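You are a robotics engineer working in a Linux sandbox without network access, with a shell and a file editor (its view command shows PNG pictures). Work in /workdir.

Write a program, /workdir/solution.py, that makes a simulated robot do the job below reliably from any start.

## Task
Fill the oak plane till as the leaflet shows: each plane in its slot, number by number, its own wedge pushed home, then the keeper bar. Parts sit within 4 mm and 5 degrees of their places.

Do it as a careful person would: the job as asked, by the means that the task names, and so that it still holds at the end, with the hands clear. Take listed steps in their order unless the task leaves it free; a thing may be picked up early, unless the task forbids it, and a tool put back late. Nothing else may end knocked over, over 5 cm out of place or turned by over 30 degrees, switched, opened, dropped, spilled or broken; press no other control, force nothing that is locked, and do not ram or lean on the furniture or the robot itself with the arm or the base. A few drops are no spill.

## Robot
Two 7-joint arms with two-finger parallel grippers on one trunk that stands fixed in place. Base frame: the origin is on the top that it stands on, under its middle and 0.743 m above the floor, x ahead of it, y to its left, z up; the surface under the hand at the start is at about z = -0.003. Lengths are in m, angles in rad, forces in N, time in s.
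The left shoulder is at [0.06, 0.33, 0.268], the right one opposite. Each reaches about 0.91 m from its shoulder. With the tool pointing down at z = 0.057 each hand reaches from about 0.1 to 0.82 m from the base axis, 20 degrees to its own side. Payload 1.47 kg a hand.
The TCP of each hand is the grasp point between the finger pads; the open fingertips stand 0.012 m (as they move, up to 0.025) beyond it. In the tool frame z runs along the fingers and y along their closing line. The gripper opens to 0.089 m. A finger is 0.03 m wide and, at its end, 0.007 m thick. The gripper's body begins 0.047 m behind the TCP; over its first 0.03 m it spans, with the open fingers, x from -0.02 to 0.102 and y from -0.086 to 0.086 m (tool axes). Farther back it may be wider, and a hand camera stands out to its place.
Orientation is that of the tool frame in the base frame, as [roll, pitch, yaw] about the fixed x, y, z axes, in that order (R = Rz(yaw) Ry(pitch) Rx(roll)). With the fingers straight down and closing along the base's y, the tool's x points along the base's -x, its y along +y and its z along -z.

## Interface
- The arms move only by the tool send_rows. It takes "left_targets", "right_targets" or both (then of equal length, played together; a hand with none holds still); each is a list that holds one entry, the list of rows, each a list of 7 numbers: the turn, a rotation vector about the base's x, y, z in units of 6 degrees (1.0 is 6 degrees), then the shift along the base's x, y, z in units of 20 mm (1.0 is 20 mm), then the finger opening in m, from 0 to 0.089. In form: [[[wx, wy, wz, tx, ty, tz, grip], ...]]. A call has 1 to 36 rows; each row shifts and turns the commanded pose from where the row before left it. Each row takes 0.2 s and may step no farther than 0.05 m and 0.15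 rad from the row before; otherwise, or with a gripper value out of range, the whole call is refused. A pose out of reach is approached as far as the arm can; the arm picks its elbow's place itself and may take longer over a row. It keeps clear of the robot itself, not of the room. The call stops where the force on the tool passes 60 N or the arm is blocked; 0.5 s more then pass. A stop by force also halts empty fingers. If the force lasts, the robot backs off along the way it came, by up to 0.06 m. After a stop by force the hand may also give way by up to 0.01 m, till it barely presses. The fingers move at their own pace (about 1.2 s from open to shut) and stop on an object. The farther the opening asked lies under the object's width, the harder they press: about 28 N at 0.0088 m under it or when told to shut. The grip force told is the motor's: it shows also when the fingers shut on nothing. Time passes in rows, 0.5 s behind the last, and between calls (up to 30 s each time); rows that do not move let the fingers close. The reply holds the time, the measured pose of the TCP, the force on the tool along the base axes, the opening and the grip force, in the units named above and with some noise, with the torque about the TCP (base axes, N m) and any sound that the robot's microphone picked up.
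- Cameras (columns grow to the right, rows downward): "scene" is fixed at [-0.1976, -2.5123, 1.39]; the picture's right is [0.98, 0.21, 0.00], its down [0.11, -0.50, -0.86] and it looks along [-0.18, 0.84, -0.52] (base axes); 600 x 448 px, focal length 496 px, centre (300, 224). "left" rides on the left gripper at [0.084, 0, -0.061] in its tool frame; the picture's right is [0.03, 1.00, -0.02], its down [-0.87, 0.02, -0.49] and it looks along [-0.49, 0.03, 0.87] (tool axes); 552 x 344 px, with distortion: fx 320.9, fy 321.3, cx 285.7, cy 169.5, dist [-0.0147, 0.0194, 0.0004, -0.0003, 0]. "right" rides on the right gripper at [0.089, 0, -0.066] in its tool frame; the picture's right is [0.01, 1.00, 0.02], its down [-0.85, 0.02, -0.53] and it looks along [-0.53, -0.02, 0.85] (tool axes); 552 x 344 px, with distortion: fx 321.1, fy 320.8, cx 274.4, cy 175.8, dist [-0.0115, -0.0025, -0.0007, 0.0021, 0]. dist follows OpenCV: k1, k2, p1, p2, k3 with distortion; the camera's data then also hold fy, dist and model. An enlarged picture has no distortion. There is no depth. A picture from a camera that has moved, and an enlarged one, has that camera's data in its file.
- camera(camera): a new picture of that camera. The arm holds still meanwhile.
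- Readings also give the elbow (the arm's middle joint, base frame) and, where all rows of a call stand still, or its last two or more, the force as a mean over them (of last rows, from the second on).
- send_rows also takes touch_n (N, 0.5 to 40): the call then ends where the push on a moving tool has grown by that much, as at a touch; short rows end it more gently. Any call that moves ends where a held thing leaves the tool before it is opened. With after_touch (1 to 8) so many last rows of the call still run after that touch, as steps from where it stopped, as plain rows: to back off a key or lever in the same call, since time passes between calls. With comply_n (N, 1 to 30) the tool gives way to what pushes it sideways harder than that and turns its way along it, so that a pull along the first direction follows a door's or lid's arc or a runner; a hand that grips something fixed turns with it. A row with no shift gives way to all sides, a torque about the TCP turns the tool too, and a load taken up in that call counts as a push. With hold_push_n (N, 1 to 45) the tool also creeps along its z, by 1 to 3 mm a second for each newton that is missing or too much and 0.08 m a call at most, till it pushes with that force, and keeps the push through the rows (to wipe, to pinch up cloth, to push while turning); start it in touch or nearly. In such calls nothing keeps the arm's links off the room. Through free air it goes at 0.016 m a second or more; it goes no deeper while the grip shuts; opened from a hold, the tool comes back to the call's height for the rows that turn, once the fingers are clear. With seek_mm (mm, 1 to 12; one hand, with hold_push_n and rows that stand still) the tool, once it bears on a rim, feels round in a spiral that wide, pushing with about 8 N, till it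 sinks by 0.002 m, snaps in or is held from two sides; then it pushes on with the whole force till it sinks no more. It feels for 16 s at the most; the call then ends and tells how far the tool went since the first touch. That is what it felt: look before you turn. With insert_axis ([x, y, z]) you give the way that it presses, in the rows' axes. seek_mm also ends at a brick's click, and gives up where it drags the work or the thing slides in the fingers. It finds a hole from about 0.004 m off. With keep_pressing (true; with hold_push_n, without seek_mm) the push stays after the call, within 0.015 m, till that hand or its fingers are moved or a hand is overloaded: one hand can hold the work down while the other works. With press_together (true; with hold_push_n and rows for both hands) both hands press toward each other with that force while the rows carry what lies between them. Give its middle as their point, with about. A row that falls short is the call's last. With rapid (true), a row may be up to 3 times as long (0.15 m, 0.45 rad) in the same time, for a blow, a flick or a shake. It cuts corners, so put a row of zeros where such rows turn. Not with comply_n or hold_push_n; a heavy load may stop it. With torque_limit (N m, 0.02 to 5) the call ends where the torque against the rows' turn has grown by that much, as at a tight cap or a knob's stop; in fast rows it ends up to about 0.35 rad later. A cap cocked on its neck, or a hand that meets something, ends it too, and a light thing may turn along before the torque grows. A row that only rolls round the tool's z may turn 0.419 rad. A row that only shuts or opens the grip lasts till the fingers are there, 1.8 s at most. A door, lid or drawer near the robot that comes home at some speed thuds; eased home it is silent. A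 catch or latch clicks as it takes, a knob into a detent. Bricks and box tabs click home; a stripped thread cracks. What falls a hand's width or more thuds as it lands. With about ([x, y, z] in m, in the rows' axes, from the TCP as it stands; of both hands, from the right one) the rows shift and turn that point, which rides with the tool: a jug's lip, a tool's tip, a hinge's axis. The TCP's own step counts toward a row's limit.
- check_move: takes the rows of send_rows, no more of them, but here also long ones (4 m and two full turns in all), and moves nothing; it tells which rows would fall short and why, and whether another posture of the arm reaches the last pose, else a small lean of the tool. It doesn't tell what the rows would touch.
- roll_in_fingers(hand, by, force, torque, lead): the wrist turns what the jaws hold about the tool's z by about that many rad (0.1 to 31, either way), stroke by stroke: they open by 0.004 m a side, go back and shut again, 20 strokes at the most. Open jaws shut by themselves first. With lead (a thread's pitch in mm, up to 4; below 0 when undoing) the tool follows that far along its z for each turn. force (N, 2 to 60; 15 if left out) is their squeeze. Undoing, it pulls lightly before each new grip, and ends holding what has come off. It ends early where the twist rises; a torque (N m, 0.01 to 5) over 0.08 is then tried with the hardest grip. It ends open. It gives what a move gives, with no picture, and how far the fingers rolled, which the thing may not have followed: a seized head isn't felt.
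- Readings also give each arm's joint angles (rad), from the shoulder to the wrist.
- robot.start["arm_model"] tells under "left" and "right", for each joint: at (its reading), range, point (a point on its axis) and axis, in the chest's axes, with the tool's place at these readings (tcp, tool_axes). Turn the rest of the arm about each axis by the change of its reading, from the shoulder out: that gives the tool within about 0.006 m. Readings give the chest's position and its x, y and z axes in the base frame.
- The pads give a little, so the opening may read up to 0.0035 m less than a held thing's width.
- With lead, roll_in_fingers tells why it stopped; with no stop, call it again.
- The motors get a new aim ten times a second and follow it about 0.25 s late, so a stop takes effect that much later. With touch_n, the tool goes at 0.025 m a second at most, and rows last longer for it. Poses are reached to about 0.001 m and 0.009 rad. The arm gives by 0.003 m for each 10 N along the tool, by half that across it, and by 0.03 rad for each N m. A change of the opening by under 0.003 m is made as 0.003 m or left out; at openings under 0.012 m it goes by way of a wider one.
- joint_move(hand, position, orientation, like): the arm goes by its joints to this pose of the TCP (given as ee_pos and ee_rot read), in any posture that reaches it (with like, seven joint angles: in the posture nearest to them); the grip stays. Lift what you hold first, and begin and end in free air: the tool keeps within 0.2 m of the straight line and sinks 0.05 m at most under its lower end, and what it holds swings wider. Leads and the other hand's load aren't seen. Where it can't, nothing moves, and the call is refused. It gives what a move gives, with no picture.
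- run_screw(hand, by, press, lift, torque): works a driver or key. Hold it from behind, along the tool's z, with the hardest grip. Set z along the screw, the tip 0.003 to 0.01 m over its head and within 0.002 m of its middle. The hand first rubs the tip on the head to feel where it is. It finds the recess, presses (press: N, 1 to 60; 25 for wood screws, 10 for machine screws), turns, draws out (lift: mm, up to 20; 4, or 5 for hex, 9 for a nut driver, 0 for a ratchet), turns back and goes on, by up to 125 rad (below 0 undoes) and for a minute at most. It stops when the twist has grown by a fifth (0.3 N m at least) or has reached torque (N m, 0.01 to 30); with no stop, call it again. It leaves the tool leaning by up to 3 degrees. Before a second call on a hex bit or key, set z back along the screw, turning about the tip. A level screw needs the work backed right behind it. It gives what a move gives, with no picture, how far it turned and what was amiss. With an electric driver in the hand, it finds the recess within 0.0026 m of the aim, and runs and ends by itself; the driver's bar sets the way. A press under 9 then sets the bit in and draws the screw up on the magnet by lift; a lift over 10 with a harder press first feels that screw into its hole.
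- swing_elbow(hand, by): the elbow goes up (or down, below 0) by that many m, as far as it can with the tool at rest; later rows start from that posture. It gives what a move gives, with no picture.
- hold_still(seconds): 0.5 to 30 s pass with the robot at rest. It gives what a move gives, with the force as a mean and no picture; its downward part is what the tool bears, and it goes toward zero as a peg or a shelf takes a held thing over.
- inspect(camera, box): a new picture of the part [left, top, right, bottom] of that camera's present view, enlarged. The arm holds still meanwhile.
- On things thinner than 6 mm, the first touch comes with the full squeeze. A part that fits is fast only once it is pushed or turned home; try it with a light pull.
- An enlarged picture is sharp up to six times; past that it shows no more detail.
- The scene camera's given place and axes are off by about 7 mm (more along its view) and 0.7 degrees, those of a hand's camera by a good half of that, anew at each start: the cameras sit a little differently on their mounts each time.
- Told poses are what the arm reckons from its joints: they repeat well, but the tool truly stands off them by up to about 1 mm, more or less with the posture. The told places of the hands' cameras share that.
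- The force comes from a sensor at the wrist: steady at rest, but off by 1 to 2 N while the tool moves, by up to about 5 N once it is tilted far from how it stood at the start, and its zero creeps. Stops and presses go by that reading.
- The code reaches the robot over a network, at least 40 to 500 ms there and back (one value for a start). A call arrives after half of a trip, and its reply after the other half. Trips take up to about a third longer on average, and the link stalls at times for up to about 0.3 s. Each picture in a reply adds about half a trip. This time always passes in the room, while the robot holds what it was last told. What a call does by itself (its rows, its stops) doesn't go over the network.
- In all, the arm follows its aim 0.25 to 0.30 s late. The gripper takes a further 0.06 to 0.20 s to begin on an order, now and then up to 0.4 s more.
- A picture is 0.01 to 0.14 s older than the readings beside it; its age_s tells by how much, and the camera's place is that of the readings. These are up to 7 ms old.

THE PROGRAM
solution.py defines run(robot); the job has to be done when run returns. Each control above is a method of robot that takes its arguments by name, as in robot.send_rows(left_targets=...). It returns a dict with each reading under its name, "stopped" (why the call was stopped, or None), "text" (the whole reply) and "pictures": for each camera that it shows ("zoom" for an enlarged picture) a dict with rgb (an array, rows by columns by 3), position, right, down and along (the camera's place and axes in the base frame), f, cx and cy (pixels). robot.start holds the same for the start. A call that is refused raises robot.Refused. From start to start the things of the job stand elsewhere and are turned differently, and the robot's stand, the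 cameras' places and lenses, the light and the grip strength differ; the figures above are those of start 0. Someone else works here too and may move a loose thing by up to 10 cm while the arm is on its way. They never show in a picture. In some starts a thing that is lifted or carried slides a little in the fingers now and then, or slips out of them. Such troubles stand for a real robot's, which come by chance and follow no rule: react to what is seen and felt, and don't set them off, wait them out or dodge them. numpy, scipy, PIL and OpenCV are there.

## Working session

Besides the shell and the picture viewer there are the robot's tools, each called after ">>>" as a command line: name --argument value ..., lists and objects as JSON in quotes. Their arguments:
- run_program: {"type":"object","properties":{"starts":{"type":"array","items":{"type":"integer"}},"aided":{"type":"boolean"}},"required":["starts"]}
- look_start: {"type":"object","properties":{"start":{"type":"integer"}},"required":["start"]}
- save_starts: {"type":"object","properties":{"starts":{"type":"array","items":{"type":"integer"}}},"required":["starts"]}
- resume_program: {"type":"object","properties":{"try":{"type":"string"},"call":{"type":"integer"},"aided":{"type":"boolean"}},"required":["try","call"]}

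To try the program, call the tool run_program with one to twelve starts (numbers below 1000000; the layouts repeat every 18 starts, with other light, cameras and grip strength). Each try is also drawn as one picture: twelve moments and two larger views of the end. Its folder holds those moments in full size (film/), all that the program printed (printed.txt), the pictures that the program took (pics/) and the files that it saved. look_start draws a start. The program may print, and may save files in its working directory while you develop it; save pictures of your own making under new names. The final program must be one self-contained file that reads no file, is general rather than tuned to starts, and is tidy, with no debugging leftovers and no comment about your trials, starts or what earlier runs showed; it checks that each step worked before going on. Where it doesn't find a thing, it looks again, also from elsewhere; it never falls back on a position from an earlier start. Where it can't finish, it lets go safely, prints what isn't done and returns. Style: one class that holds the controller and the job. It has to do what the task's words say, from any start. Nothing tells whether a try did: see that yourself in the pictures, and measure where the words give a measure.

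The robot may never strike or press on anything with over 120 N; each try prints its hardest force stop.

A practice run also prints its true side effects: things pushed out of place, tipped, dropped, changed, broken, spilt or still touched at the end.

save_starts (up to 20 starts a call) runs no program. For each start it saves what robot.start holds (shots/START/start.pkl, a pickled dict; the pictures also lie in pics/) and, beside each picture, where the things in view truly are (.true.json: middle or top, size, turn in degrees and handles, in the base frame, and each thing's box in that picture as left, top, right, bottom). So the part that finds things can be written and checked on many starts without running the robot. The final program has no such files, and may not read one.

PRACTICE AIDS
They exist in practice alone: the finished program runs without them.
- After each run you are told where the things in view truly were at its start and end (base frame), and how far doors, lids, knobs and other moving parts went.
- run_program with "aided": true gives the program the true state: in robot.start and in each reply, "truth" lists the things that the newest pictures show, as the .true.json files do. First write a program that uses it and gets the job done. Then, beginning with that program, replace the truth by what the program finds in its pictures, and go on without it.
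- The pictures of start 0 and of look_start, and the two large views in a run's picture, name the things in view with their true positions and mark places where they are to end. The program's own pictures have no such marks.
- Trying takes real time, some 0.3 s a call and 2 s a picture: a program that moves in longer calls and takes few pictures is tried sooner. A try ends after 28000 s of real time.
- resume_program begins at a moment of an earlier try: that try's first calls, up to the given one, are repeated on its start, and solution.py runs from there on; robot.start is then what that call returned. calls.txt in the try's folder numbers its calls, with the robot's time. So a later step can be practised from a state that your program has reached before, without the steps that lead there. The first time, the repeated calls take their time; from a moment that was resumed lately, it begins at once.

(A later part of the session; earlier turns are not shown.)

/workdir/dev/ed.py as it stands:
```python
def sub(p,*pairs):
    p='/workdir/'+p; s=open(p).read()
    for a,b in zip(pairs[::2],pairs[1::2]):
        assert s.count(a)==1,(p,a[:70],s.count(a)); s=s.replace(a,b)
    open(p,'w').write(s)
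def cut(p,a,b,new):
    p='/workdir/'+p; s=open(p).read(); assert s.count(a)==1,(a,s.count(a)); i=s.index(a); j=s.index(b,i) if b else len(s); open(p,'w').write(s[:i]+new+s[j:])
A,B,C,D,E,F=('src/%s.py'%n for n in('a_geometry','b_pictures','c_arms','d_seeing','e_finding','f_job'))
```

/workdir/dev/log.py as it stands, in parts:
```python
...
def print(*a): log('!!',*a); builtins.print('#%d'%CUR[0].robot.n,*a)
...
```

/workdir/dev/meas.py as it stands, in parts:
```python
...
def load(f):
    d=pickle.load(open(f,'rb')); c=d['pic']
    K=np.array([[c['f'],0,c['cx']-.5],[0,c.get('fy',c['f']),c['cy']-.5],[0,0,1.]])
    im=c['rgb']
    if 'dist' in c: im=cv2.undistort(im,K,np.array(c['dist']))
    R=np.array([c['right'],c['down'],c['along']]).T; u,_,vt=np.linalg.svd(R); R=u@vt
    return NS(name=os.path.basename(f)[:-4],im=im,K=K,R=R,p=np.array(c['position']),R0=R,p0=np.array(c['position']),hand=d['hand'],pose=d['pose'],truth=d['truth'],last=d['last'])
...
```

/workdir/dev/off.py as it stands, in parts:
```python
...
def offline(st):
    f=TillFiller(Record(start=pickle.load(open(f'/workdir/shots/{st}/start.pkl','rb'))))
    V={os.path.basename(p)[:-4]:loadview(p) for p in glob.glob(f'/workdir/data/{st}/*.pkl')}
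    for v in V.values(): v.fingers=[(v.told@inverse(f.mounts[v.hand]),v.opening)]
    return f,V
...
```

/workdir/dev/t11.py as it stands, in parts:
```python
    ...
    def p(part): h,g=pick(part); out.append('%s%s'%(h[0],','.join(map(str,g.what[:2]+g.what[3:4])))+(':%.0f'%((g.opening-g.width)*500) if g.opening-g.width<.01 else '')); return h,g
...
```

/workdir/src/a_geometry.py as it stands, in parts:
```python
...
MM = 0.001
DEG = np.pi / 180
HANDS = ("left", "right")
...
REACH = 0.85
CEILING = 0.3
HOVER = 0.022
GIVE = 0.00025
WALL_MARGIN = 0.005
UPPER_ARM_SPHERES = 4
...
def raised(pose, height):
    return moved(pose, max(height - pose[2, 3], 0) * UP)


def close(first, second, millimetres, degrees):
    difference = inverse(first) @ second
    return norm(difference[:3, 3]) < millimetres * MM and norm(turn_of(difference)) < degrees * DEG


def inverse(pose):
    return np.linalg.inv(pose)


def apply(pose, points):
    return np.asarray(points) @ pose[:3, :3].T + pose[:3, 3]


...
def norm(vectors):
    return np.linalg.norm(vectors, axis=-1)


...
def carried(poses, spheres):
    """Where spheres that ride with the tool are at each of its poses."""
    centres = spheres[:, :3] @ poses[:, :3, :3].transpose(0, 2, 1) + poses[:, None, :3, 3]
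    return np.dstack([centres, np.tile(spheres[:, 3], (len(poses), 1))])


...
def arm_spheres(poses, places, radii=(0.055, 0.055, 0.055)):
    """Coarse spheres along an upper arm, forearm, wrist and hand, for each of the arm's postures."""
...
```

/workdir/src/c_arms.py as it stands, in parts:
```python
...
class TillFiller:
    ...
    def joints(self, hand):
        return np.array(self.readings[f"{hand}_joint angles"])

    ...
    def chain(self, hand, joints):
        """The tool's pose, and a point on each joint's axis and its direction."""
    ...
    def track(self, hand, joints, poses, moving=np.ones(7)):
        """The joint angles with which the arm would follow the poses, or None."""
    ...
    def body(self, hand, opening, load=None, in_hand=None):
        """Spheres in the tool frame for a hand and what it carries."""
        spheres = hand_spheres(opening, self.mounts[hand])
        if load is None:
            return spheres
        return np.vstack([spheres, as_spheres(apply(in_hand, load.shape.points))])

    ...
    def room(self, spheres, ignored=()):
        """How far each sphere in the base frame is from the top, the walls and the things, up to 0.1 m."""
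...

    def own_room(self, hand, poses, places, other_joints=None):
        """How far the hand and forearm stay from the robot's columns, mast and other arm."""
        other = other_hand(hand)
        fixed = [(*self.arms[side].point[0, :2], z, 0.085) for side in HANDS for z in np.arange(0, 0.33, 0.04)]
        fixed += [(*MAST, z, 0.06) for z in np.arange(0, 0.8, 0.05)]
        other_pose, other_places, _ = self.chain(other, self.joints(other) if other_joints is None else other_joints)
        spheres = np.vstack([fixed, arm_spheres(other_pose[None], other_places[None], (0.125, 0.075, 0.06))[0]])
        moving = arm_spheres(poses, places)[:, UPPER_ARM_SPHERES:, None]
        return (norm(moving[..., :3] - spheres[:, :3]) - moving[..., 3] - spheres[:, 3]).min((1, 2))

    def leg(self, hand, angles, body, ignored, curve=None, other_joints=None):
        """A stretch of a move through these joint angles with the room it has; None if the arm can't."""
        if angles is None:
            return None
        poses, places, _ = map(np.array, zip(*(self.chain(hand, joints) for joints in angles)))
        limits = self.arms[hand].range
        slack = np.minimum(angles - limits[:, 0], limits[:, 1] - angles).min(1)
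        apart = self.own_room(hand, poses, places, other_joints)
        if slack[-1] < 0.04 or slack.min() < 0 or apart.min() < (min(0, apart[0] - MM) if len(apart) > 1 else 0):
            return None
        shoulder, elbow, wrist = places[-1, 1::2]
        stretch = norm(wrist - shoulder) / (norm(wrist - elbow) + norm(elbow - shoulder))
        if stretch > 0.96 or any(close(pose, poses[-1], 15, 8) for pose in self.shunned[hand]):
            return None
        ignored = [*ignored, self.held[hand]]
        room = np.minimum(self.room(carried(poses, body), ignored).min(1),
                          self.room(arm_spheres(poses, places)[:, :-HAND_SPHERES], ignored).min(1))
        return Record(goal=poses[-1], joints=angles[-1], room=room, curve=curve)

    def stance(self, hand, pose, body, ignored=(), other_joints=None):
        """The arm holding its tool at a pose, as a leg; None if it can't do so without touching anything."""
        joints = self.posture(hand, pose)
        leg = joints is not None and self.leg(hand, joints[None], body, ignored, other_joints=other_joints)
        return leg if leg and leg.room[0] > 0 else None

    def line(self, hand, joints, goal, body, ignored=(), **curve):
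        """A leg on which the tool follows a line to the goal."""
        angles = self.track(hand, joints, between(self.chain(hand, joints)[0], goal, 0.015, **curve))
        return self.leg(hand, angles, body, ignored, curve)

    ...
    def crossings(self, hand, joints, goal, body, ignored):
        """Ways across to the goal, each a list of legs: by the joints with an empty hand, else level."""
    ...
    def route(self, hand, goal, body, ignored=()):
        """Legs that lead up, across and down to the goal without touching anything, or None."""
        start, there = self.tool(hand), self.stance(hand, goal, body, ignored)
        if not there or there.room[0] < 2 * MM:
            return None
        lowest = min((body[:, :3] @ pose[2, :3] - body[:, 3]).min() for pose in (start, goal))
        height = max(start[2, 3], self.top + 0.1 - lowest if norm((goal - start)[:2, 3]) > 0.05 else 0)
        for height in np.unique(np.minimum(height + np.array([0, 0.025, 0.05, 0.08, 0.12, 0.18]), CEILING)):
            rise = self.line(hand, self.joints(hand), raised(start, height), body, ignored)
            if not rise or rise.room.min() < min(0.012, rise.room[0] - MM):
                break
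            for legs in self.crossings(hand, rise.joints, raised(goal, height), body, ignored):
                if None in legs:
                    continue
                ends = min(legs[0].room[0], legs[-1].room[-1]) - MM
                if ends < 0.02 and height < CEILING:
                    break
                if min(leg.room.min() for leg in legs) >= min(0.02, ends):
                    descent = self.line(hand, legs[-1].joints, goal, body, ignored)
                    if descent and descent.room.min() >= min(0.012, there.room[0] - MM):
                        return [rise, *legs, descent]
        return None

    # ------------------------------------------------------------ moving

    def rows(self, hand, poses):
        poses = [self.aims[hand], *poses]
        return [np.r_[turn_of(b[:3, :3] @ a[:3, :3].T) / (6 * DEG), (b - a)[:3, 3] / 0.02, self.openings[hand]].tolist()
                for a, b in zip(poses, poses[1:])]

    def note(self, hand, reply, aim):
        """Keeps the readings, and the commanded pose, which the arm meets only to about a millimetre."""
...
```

```bash
cd /workdir && cat > /tmp/a.py <<'E'
import sys,re,collections; sys.path.insert(0,'/workdir/dev')
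from off import *
names=['f%d'%i for i in range(7)]+['w0','w1','h24','h17','h11','cam','y+','y-','tip']
R=collections.defaultdict(list)
D=pickle.load(open(f'/workdir/runs/015_start1/col.pkl','rb')); f,_=offline(1)
for d in D:
    m=re.search(r'row (\d+): ([^;)]*); short by ([\d.]*) m and ([\d.]*)',d['text'])
    f.readings=d['readings']; h=d['h']; k=int(m.group(1)) if m else len(d['poses'])
    q=f.track(h,f.joints(h),d['poses'][:k])
    if q is None: continue
    poses,places,_=map(np.array,zip(*(f.chain(h,j) for j in q))); S=arm_spheres(poses,places)[:,4:,:3]
    col=np.array([(*f.arms[s].point[0,:2],z) for s in HANDS for z in np.linspace(0,.268,20)])
    dist=norm(S[:,:,None]-col).min(2)
    R['ok']+=list(dist[:-1] if m else dist)
    if m and 'body' in m.group(2):
        c=col[norm(col-poses[-1,:3,3]).argmin()]; loc=apply(inverse(poses[-1]),[*c[:2],.268])
        R['stop'].append((dist[-1],poses[-1],loc,m.group(3)))
print(names); print(np.min(R['ok'],0)*1e3)
for d,T,loc,sh in sorted(R['stop'],key=lambda x:x[1][2,3])[::2]: print((d[5:]*1e3).round().astype(int),'z %.2f tilt %.0f'%(T[2,3],np.arccos(-T[2,2])/DEG),'shoulder in tool',(loc*1e3).round().astype(int),sh)
print(f.arms['left'].point)
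E
python3 /tmp/a.py
```

```text
['f0', 'f1', 'f2', 'f3', 'f4', 'f5', 'f6', 'w0', 'w1', 'h24', 'h17', 'h11', 'cam', 'y+', 'y-', 'tip']
[182.46 167.01 157.   134.22  93.03  76.05  98.8   98.8  123.86 124.71 119.06 125.78  85.76  91.32  94.31  76.88]
[311 337 337 308 294 322 281 200 259 236 215] z 0.06 tilt 44 shoulder in tool [283 -72 -12] 0.015
[206 232 232 252 262 252 252 261 213 293 254] z 0.10 tilt 11 shoulder in tool [  -1  252 -167] 0.003
[328 359 359 279 290 279 279 294 240 320 282] z 0.11 tilt 21 shoulder in tool [  16  279 -160] 0.01
[175 199 199 234 230 230 242 303 287 225 266] z 0.12 tilt 24 shoulder in tool [-104 -202 -205] 0.01
[137 159 159 150 190 155 143  81 159 116 126] z 0.12 tilt 12 shoulder in tool [ 127  -75 -120] 0.012
[147 170 170 165 211 172 152 179 101 178 133] z 0.14 tilt 34 shoulder in tool [-78 136 -99] 0.011
[236 264 264 271 296 274 269 327 254 287 268] z 0.15 tilt 0 shoulder in tool [-243  114 -115] 0.017
[147 170 170 154 206 163 144 137  98 175 131] z 0.16 tilt 17 shoulder in tool [ 52 132 -90] 0.006
[367 339 339 253 277 256 252 303 221 291 258] z 0.16 tilt 8 shoulder in tool [-114  224 -123] 0.017
[110 132 132 120 166 126 117 207 131 138 138] z 0.17 tilt 13 shoulder in tool [-116   11 -122] 0.011
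[168 191 191 225 224 222 237 180 275 250 278] z 0.18 tilt 27 shoulder in tool [ 204  -82 -199] 0.018
[118 140 140 126 173 133 122 204 157 121 147] z 0.19 tilt 20 shoulder in tool [-105  -62 -117] 0.004
[168 192 192 168 226 179 153 173 106 186 147] z 0.20 tilt 34 shoulder in tool [-23 146 -69] 0.008
[187 211 211 172 237 185 152 156  99 178 134] z 0.21 tilt 20 shoulder in tool [ 17 137 -48] 0.016
[190 215 215 241 244 239 250 331 280 270 294] z 0.22 tilt 29 shoulder in tool [-236  -34 -187] 0.004
[183 207 207 173 235 185 155 180 185 106 148] z 0.22 tilt 18 shoulder in tool [ -21 -144  -55] 0.008
[220 247 247 299 283 293 315 272 309 333 294] z 0.22 tilt 35 shoulder in tool [248  97 120] 0.017
[347 300 300 221 288 235 197 228 210 142 165] z 0.23 tilt 32 shoulder in tool [ -72 -152   -6] 0.009
[201 226 226 183 252 197 160 139 105 177 136] z 0.23 tilt 8 shoulder in tool [ 52 127 -29] 0.006
[224 251 251 170 255 189 135 175  95 109  70] z 0.23 tilt 32 shoulder in tool [-71  19   4] 0.008
[209 235 235 185 257 200 160 145 100 174 130] z 0.24 tilt 14 shoulder in tool [ 39 125 -19] 0.007
[205 231 231 182 254 197 157 141 172  99 130] z 0.24 tilt 7 shoulder in tool [  42 -124  -23] 0.01
[209 235 235 182 253 197 158 151  99 175 133] z 0.24 tilt 11 shoulder in tool [ 27 130 -25] 0.007
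[209 235 235 185 255 199 160 158 101 177 135] z 0.25 tilt 11 shoulder in tool [ 18 134 -23] 0.01
[213 239 239 169 247 186 139 188 135  94 102] z 0.25 tilt 2 shoulder in tool [-83 -58 -15] 0.009
[390 398 398 295 348 305 278 337 241 288 258] z 0.26 tilt 1 shoulder in tool [-205  155   -6] 0.006
[184 208 208 167 227 178 151  86 169 128 154] z 0.26 tilt 22 shoulder in tool [122 -77 -65] 0.006
[222 249 249 190 266 206 161 181  98 168 121] z 0.27 tilt 11 shoulder in tool [-34 115  -3] 0.012
[363 318 318 212 281 226 188 203 128 203 158] z 0.28 tilt 39 shoulder in tool [-26 156  -8] 0.018
[230 258 258 196 274 213 166 151 169 101 119] z 0.28 tilt 15 shoulder in tool [  29 -114    8] 0.012
[243 272 272 209 288 226 178 161 112 176 124] z 0.29 tilt 4 shoulder in tool [ 30 116  21] 0.004
[241 269 269 205 284 222 174 182 107 172 120] z 0.30 tilt 28 shoulder in tool [-21 114  19] 0.007
[269 299 299 223 305 241 190 187 182 122 125] z 0.31 tilt 29 shoulder in tool [  -7 -113   43] 0.006
[263 293 293 206 293 225 168 191 125 127  84] z 0.32 tilt 2 shoulder in tool [-63   3  46] 0.006
[363 348 348 242 324 260 207 177 190 142 133] z 0.33 tilt 5 shoulder in tool [  45 -100   65] 0.019
[408 451 451 393 459 407 367 324 335 342 315] z 0.35 tilt 8 shoulder in tool [-287   28  117] 0.007
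[[ 0.06  0.33  0.  ]
 [ 0.06  0.33  0.  ]
 [-0.03  0.27  0.27]
 [ 0.01  0.3   0.29]
 [ 0.31  0.48  0.33]
 [ 0.31  0.48  0.33]
 [ 0.37  0.52  0.23]]
```

```bash
cd /workdir/dev && python3 - <<'EOF'
from ed import *
sub(C,'''        shoulder, elbow, wrist = places[-1, 1::2]
        stretch = norm(wrist - shoulder) / (norm(wrist - elbow) + norm(elbow - shoulder))
        if stretch > 0.96 or any(close(pose, poses[-1], 15, 8) for pose in self.shunned[hand]):
''','''        if any(close(pose, poses[-1], 15, 8) for pose in self.shunned[hand]):
''','''        leg = joints is not None and self.leg(hand, joints[None], body, ignored, other_joints=other_joints)
''','''        if joints is None or joints[3] < LEAST_ELBOW_BEND:
            return None
        leg = self.leg(hand, joints[None], body, ignored, other_joints=other_joints)
''','def own_room(self, hand, poses, places, other_joints=None):','def own_room(self, hand, poses, places, body, other_joints):',
'"""How far the hand and forearm stay from','"""How far the forearm, the hand and its load stay from',
'z, 0.085) for side in HANDS for z in np.arange(0, 0.33, 0.04)]','z, 0.068) for side in HANDS for z in np.arange(0, 0.3, 0.04)]',
'moving = arm_spheres(poses, places)[:, UPPER_ARM_SPHERES:, None]','''coarse = body[(body[:, 3] > 0) | (np.arange(len(body)) % 7 == 0)]
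        moving = np.hstack([arm_spheres(poses, places)[:, UPPER_ARM_SPHERES:], carried(poses, coarse)])[:, :, None]''',
'self.own_room(hand, poses, places, other_joints)','self.own_room(hand, poses, places, body, other_joints)')
cut(C,'        for height in np.unique(','    # ------------------------------------------------------------ moving','''        heights = np.unique(np.minimum(height + np.array([0, 0.025, 0.05, 0.08, 0.12, 0.18]), CEILING))
        for cramped, height in itertools.product((False, True), heights):
            rise = self.line(hand, self.joints(hand), raised(start, height), body, ignored)
            if not rise or rise.room.min() < min(0.012, rise.room[0] - MM):
                continue
            for legs in filter(all, self.crossings(hand, rise.joints, raised(goal, height), body, ignored)):
                wanted = min(0.02, legs[0].room[0] - MM, legs[-1].room[-1] - MM)
                if wanted < 0.02 and not cramped:
                    break
                if min(leg.room.min() for leg in legs) >= wanted:
                    descent = self.line(hand, legs[-1].joints, goal, body, ignored)
                    if descent and descent.room.min() >= min(0.012, there.room[0] - MM):
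                        return [rise, *legs, descent]
        return None

''')
sub(A,'CEILING = 0.3\n','CEILING = 0.3\nLEAST_ELBOW_BEND = 0.95\n')
EOF
cat > /tmp/a.py <<'E'
import sys; sys.path.insert(0,'/workdir/dev')
from off import *
f,_=offline(1)
for q4 in (.3,.5,.7,.9,1.1,1.3): p=f.chain('right',np.array([0,0,0,q4,0,1,0]))[1]; print(q4,norm(p[5]-p[1]))
print(f.arms['right'].range)
E
python3 /tmp/a.py; python3 t11.py
```

```text
0.3 0.6481679969991213
0.5 0.648149492178875
0.7 0.6416989208271903
0.9 0.628882097526135
1.1 0.609829960976338
1.3 0.5847376137136341
[[-3.05  3.05]
 [-2.02  2.06]
 [-3.05  3.05]
 [-0.05  3.16]
 [-3.05  3.05]
 [-1.66  3.11]
 [-3.05  3.05]]
0 6s l0,0,3 15 | l0,0,3:4 12b | l0,0,3:3 12b | l0,0,3 12b | l0,0,3 15 | r4,30,3 17 | l4,10,3 17 | r4,30,3:4 17b | l4,20,3 17 | r4,10,3 17 | r0,0,3 10H |
1 5s l12,0,3 14 | l0,0,0 12 | l0,0,0 12L | l0,0,0 12 | l12,0,3 14 | r4,20,3 16 | l4,10,3 16 | r4,10,3 16 | l4,10,3 16 | r4,50,3 17 | r0,0,0 9H |
2 6s l0,0,3 12L | l0,0,0 12L | l0,0,3 12 | l0,0,0 12L | l0,0,3 12 | r4,40,3:5 17 | r4,50,3 17 | r4,-10,0 10L r4,20,3 17 | l4,20,3 17 | r4,10,3 17 | r0,0,0 10b |
3 5s l0,0,0 15 | l0,0,0 12b | l0,0,3:5 12b | l0,0,0 12bL | l0,0,3 15 | l4,10,3 18 | <there is no way to hold the orange wedge> | r4,20,3 18b | l4,10,3 18 | r4,10,3 18 | r0,0,3 10H |
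4 6s l0,0,3 14L | l0,0,3 14 | l0,0,0 12bL {0.30,22,45} | l0,0,3 12b | l0,0,3 14 | l4,50,3 17 | r4,30,3 17L | r4,40,3 17L | r4,30,3 17 | r4,50,3 17L | r0,0,0 9 |
5 8s l0,0,3 15 | l0,0,0 15 | l12,0,3:3 12b | l0,0,3 12b | l0,0,3 15 | r4,-10,3 10 r4,10,3 18 | r4,10,3:5 18 | r4,30,3 18b | l4,10,3 18 | l4,10,3 18 | r0,0,0 10H |
6 11s l0,0,0:3 15 | l0,0,0 12b | l0,0,3 12b | r0,0,3 15 | l0,15,0 15 | r4,-20,0 10 r4,50,3 20H | r4,-20,3 10 r4,50,3 20H | r4,-10,0 10 r4,50,3 20H | r4,-20,0 10 r4,50,3 20H | r4,-20,3 10 r4,50,3 20H | r0,0,3 10b |
7 6s l-24,0,3 14 | l0,0,3 12 | l0,0,3 12b | l0,0,0 12bL | l0,0,3 14 | l4,10,3 16 | r4,50,3 17 | r4,50,3 17 | l4,20,3 16 | r4,10,3 16 | r0,0,3 9H |
8 7s l12,0,3:5 15 | l0,0,0 15 | l12,0,0 12b | l0,0,3 12b | l0,0,0:5 15 | r4,-20,3 10 r4,30,3 17 | l4,20,3 17 | r4,-20,3 10 r4,50,3 17 | r4,-10,0 10L r4,50,3 17 | r4,20,3 17 | r-20,0,0 10H |
9 8s l0,0,3 14 | l12,-15,3 12 | l0,0,0 12bL | l0,0,0 12b | l0,0,3 14 | r4,-10,0 9 r4,50,3 17 | r4,10,3 16 | r4,-10,3 9 r4,30,3 17b | l4,10,3 16 | l4,10,3 16 | r0,-15,3 9H |
10 7s l0,0,3:3 12 | l-24,-15,0 10H | l0,0,0 12 | l12,0,3 12 | l0,0,0 12 | l4,10,3 16 | r4,20,3 17 | r4,50,3 17 | l4,20,3 17 | r4,10,3 16 | r0,0,3 12b |
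11 9s l-36,0,0 14 | l0,0,0:4 14 | l0,0,3 14 | l24,0,3 14 | l12,0,3 14 | r4,-10,3 9 r4,50,3 18b | l4,10,3 17 | r4,-10,0 9 r4,50,3 18b | r4,-10,3 9 r4,50,3 18b | r4,10,3 17 | r0,0,3 9H |
12 21s l0,0,3 14 | l0,0,3 14 | l0,0,3 12b | l0,0,3:3 12b | l0,0,0 14L | l4,20,3 17 | r4,50,3:3 18 | r4,50,3 18 | l4,10,3 17 | r4,30,3 <the right arm has no free way> | <the right arm has no free way> (15s)|
13 10s l0,0,3:3 14 | l0,0,3 12b | l0,0,3 12b | l0,0,3 12b | l0,0,3 14 | r4,-10,0 9L r4,50,3:4 18b | r4,-10,0 9 r4,50,3:4 18b | r4,40,3:4 18 | r4,-10,0 9 r4,50,3 18b | r4,-10,3 9 r4,50,3 18 | r0,0,0 9H |
14 9s l12,0,3 15b | l0,0,0:5 12b | l0,0,3 12b | l0,0,3 12b | l0,-15,3 15 | r4,50,3 17 | r4,50,3 17 | r4,50,3 17 | r4,50,0:5 <there is no place to set the red wedge down> | r4,40,3 17 | r0,0,0 10H |
15 8s l0,0,3 14 | l0,0,3 12b | l0,0,3 14 | l0,-15,3 14 | l0,0,0 14L | r4,-10,3 9 r4,50,3 18H | l4,10,3 17 | r4,50,3 18 | l4,10,3 17 | l4,10,3 17 | r0,0,3 14b |
16 7s l0,0,3 14 | l12,0,0 12 {0.29,16,45} | l0,0,3 12b | l0,0,3 12b | l0,15,3 14 | l4,50,3 18 | l4,40,3 17 | r4,30,3 17b | r4,50,3 18 | r4,50,3 18 | r0,0,3 9H |
17 9s l0,0,0:3 14 | l0,0,3 14 | l0,0,3 12b | l0,0,0:3 14 | l0,0,3 14 | r4,50,3 17b | l4,20,3:3 17 | r4,-20,3 9 r4,30,3 17b | r4,-20,0 9 r4,50,3 17b | r4,-10,0 9L r4,50,3 17b | r0,0,3 9H |
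```

```bash
cd /workdir && ls -la . src dev && wc -l src/*.py
```

```text
.:
total 128
drwxr-xr-x  9 agent agent  4096 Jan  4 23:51 .
drwxr-xr-x 22 root  root   4096 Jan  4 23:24 ..
drwxr-xr-x  2 agent agent  4096 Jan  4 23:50 data
drwxr-xr-x  2 agent agent  4096 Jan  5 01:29 dev
-rw-r--r--  1 agent agent  1081 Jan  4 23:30 lay.py
drwxr-xr-x  2 agent agent  4096 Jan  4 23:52 pics
drwxr-xr-x 38 agent agent  4096 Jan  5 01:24 runs
drwxr-xr-x 40 agent agent  4096 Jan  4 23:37 shots
-rw-r--r--  1 agent agent 79100 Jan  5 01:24 solution.py
drwxr-xr-x  2 agent agent  4096 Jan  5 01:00 src
drwxr-xr-x  3 agent agent  4096 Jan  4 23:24 start0
-rw-r--r--  1 agent agent   480 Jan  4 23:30 summ.py

dev:
total 176
drwxr-xr-x 2 agent agent  4096 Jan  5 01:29 .
drwxr-xr-x 9 agent agent  4096 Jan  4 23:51 ..
-rw-r--r-- 1 agent agent  1609 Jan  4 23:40 ba.py
-rw-r--r-- 1 agent agent  4220 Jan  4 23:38 base.py
-rw-r--r-- 1 agent agent   270 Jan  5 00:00 build.py
-rw-r--r-- 1 agent agent   293 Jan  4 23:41 cal0.pkl
-rw-r--r-- 1 agent agent 11089 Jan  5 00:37 cal18.pkl
-rw-r--r-- 1 agent agent   477 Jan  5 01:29 ed.py
-rw-r--r-- 1 agent agent  5543 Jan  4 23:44 edge.py
-rw-r--r-- 1 agent agent   744 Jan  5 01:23 lg.py
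-rwxr-xr-x 1 agent agent   207 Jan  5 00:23 lg.sh
-rw-r--r-- 1 agent agent  7808 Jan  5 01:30 log.py
-rw-r--r-- 1 agent agent  1606 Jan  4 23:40 meas.py
-rw-r--r-- 1 agent agent   583 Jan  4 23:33 mont.py
-rw-r--r-- 1 agent agent  1169 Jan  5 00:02 noise.py
-rw-r--r-- 1 agent agent  5234 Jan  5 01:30 off.py
-rw-r--r-- 1 agent agent  2612 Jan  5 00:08 phys.py
-rw-r--r-- 1 agent agent   790 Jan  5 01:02 see.py
-rw-r--r-- 1 agent agent  1251 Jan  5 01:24 selfcol.py
-rw-r--r-- 1 agent agent  1048 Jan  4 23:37 stats.py
-rw-r--r-- 1 agent agent   642 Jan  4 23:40 t1.py
-rw-r--r-- 1 agent agent   672 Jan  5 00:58 t10.py
-rw-r--r-- 1 agent agent  1905 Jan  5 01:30 t11.py
-rw-r--r-- 1 agent agent   465 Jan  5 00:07 t12.py
-rw-r--r-- 1 agent agent   419 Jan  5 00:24 t13.py
-rw-r--r-- 1 agent agent   603 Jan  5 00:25 t14.py
-rw-r--r-- 1 agent agent  1321 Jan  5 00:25 t15.py
-rw-r--r-- 1 agent agent  1295 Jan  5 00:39 t16.py
-rw-r--r-- 1 agent agent   582 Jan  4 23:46 t2.py
-rw-r--r-- 1 agent agent  1969 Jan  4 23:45 t3.py
-rw-r--r-- 1 agent agent   558 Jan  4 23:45 t4.py
-rw-r--r-- 1 agent agent  3081 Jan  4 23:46 t5.py
-rw-r--r-- 1 agent agent   509 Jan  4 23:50 t6.py
-rw-r--r-- 1 agent agent  1671 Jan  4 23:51 t7.py
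-rw-r--r-- 1 agent agent   926 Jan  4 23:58 t8.py
-rw-r--r-- 1 agent agent  1187 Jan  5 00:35 t9.py
-rw-r--r-- 1 agent agent  2228 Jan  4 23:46 tillfit.pkl
-rw-r--r-- 1 agent agent  3016 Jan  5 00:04 walls.pkl

src:
total 104
drwxr-xr-x 2 agent agent  4096 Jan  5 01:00 .
drwxr-xr-x 9 agent agent  4096 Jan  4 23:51 ..
-rw-r--r-- 1 agent agent 15500 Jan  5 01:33 a_geometry.py
-rw-r--r-- 1 agent agent 13510 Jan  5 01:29 b_pictures.py
-rw-r--r-- 1 agent agent 15764 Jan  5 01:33 c_arms.py
-rw-r--r-- 1 agent agent  9385 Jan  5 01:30 d_seeing.py
-rw-r--r-- 1 agent agent 11533 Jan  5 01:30 e_finding.py
-rw-r--r-- 1 agent agent 22085 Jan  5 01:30 f_job.py
  363 src/a_geometry.py
  258 src/b_pictures.py
  290 src/c_arms.py
  177 src/d_seeing.py
  196 src/e_finding.py
  404 src/f_job.py
 1688 total
```

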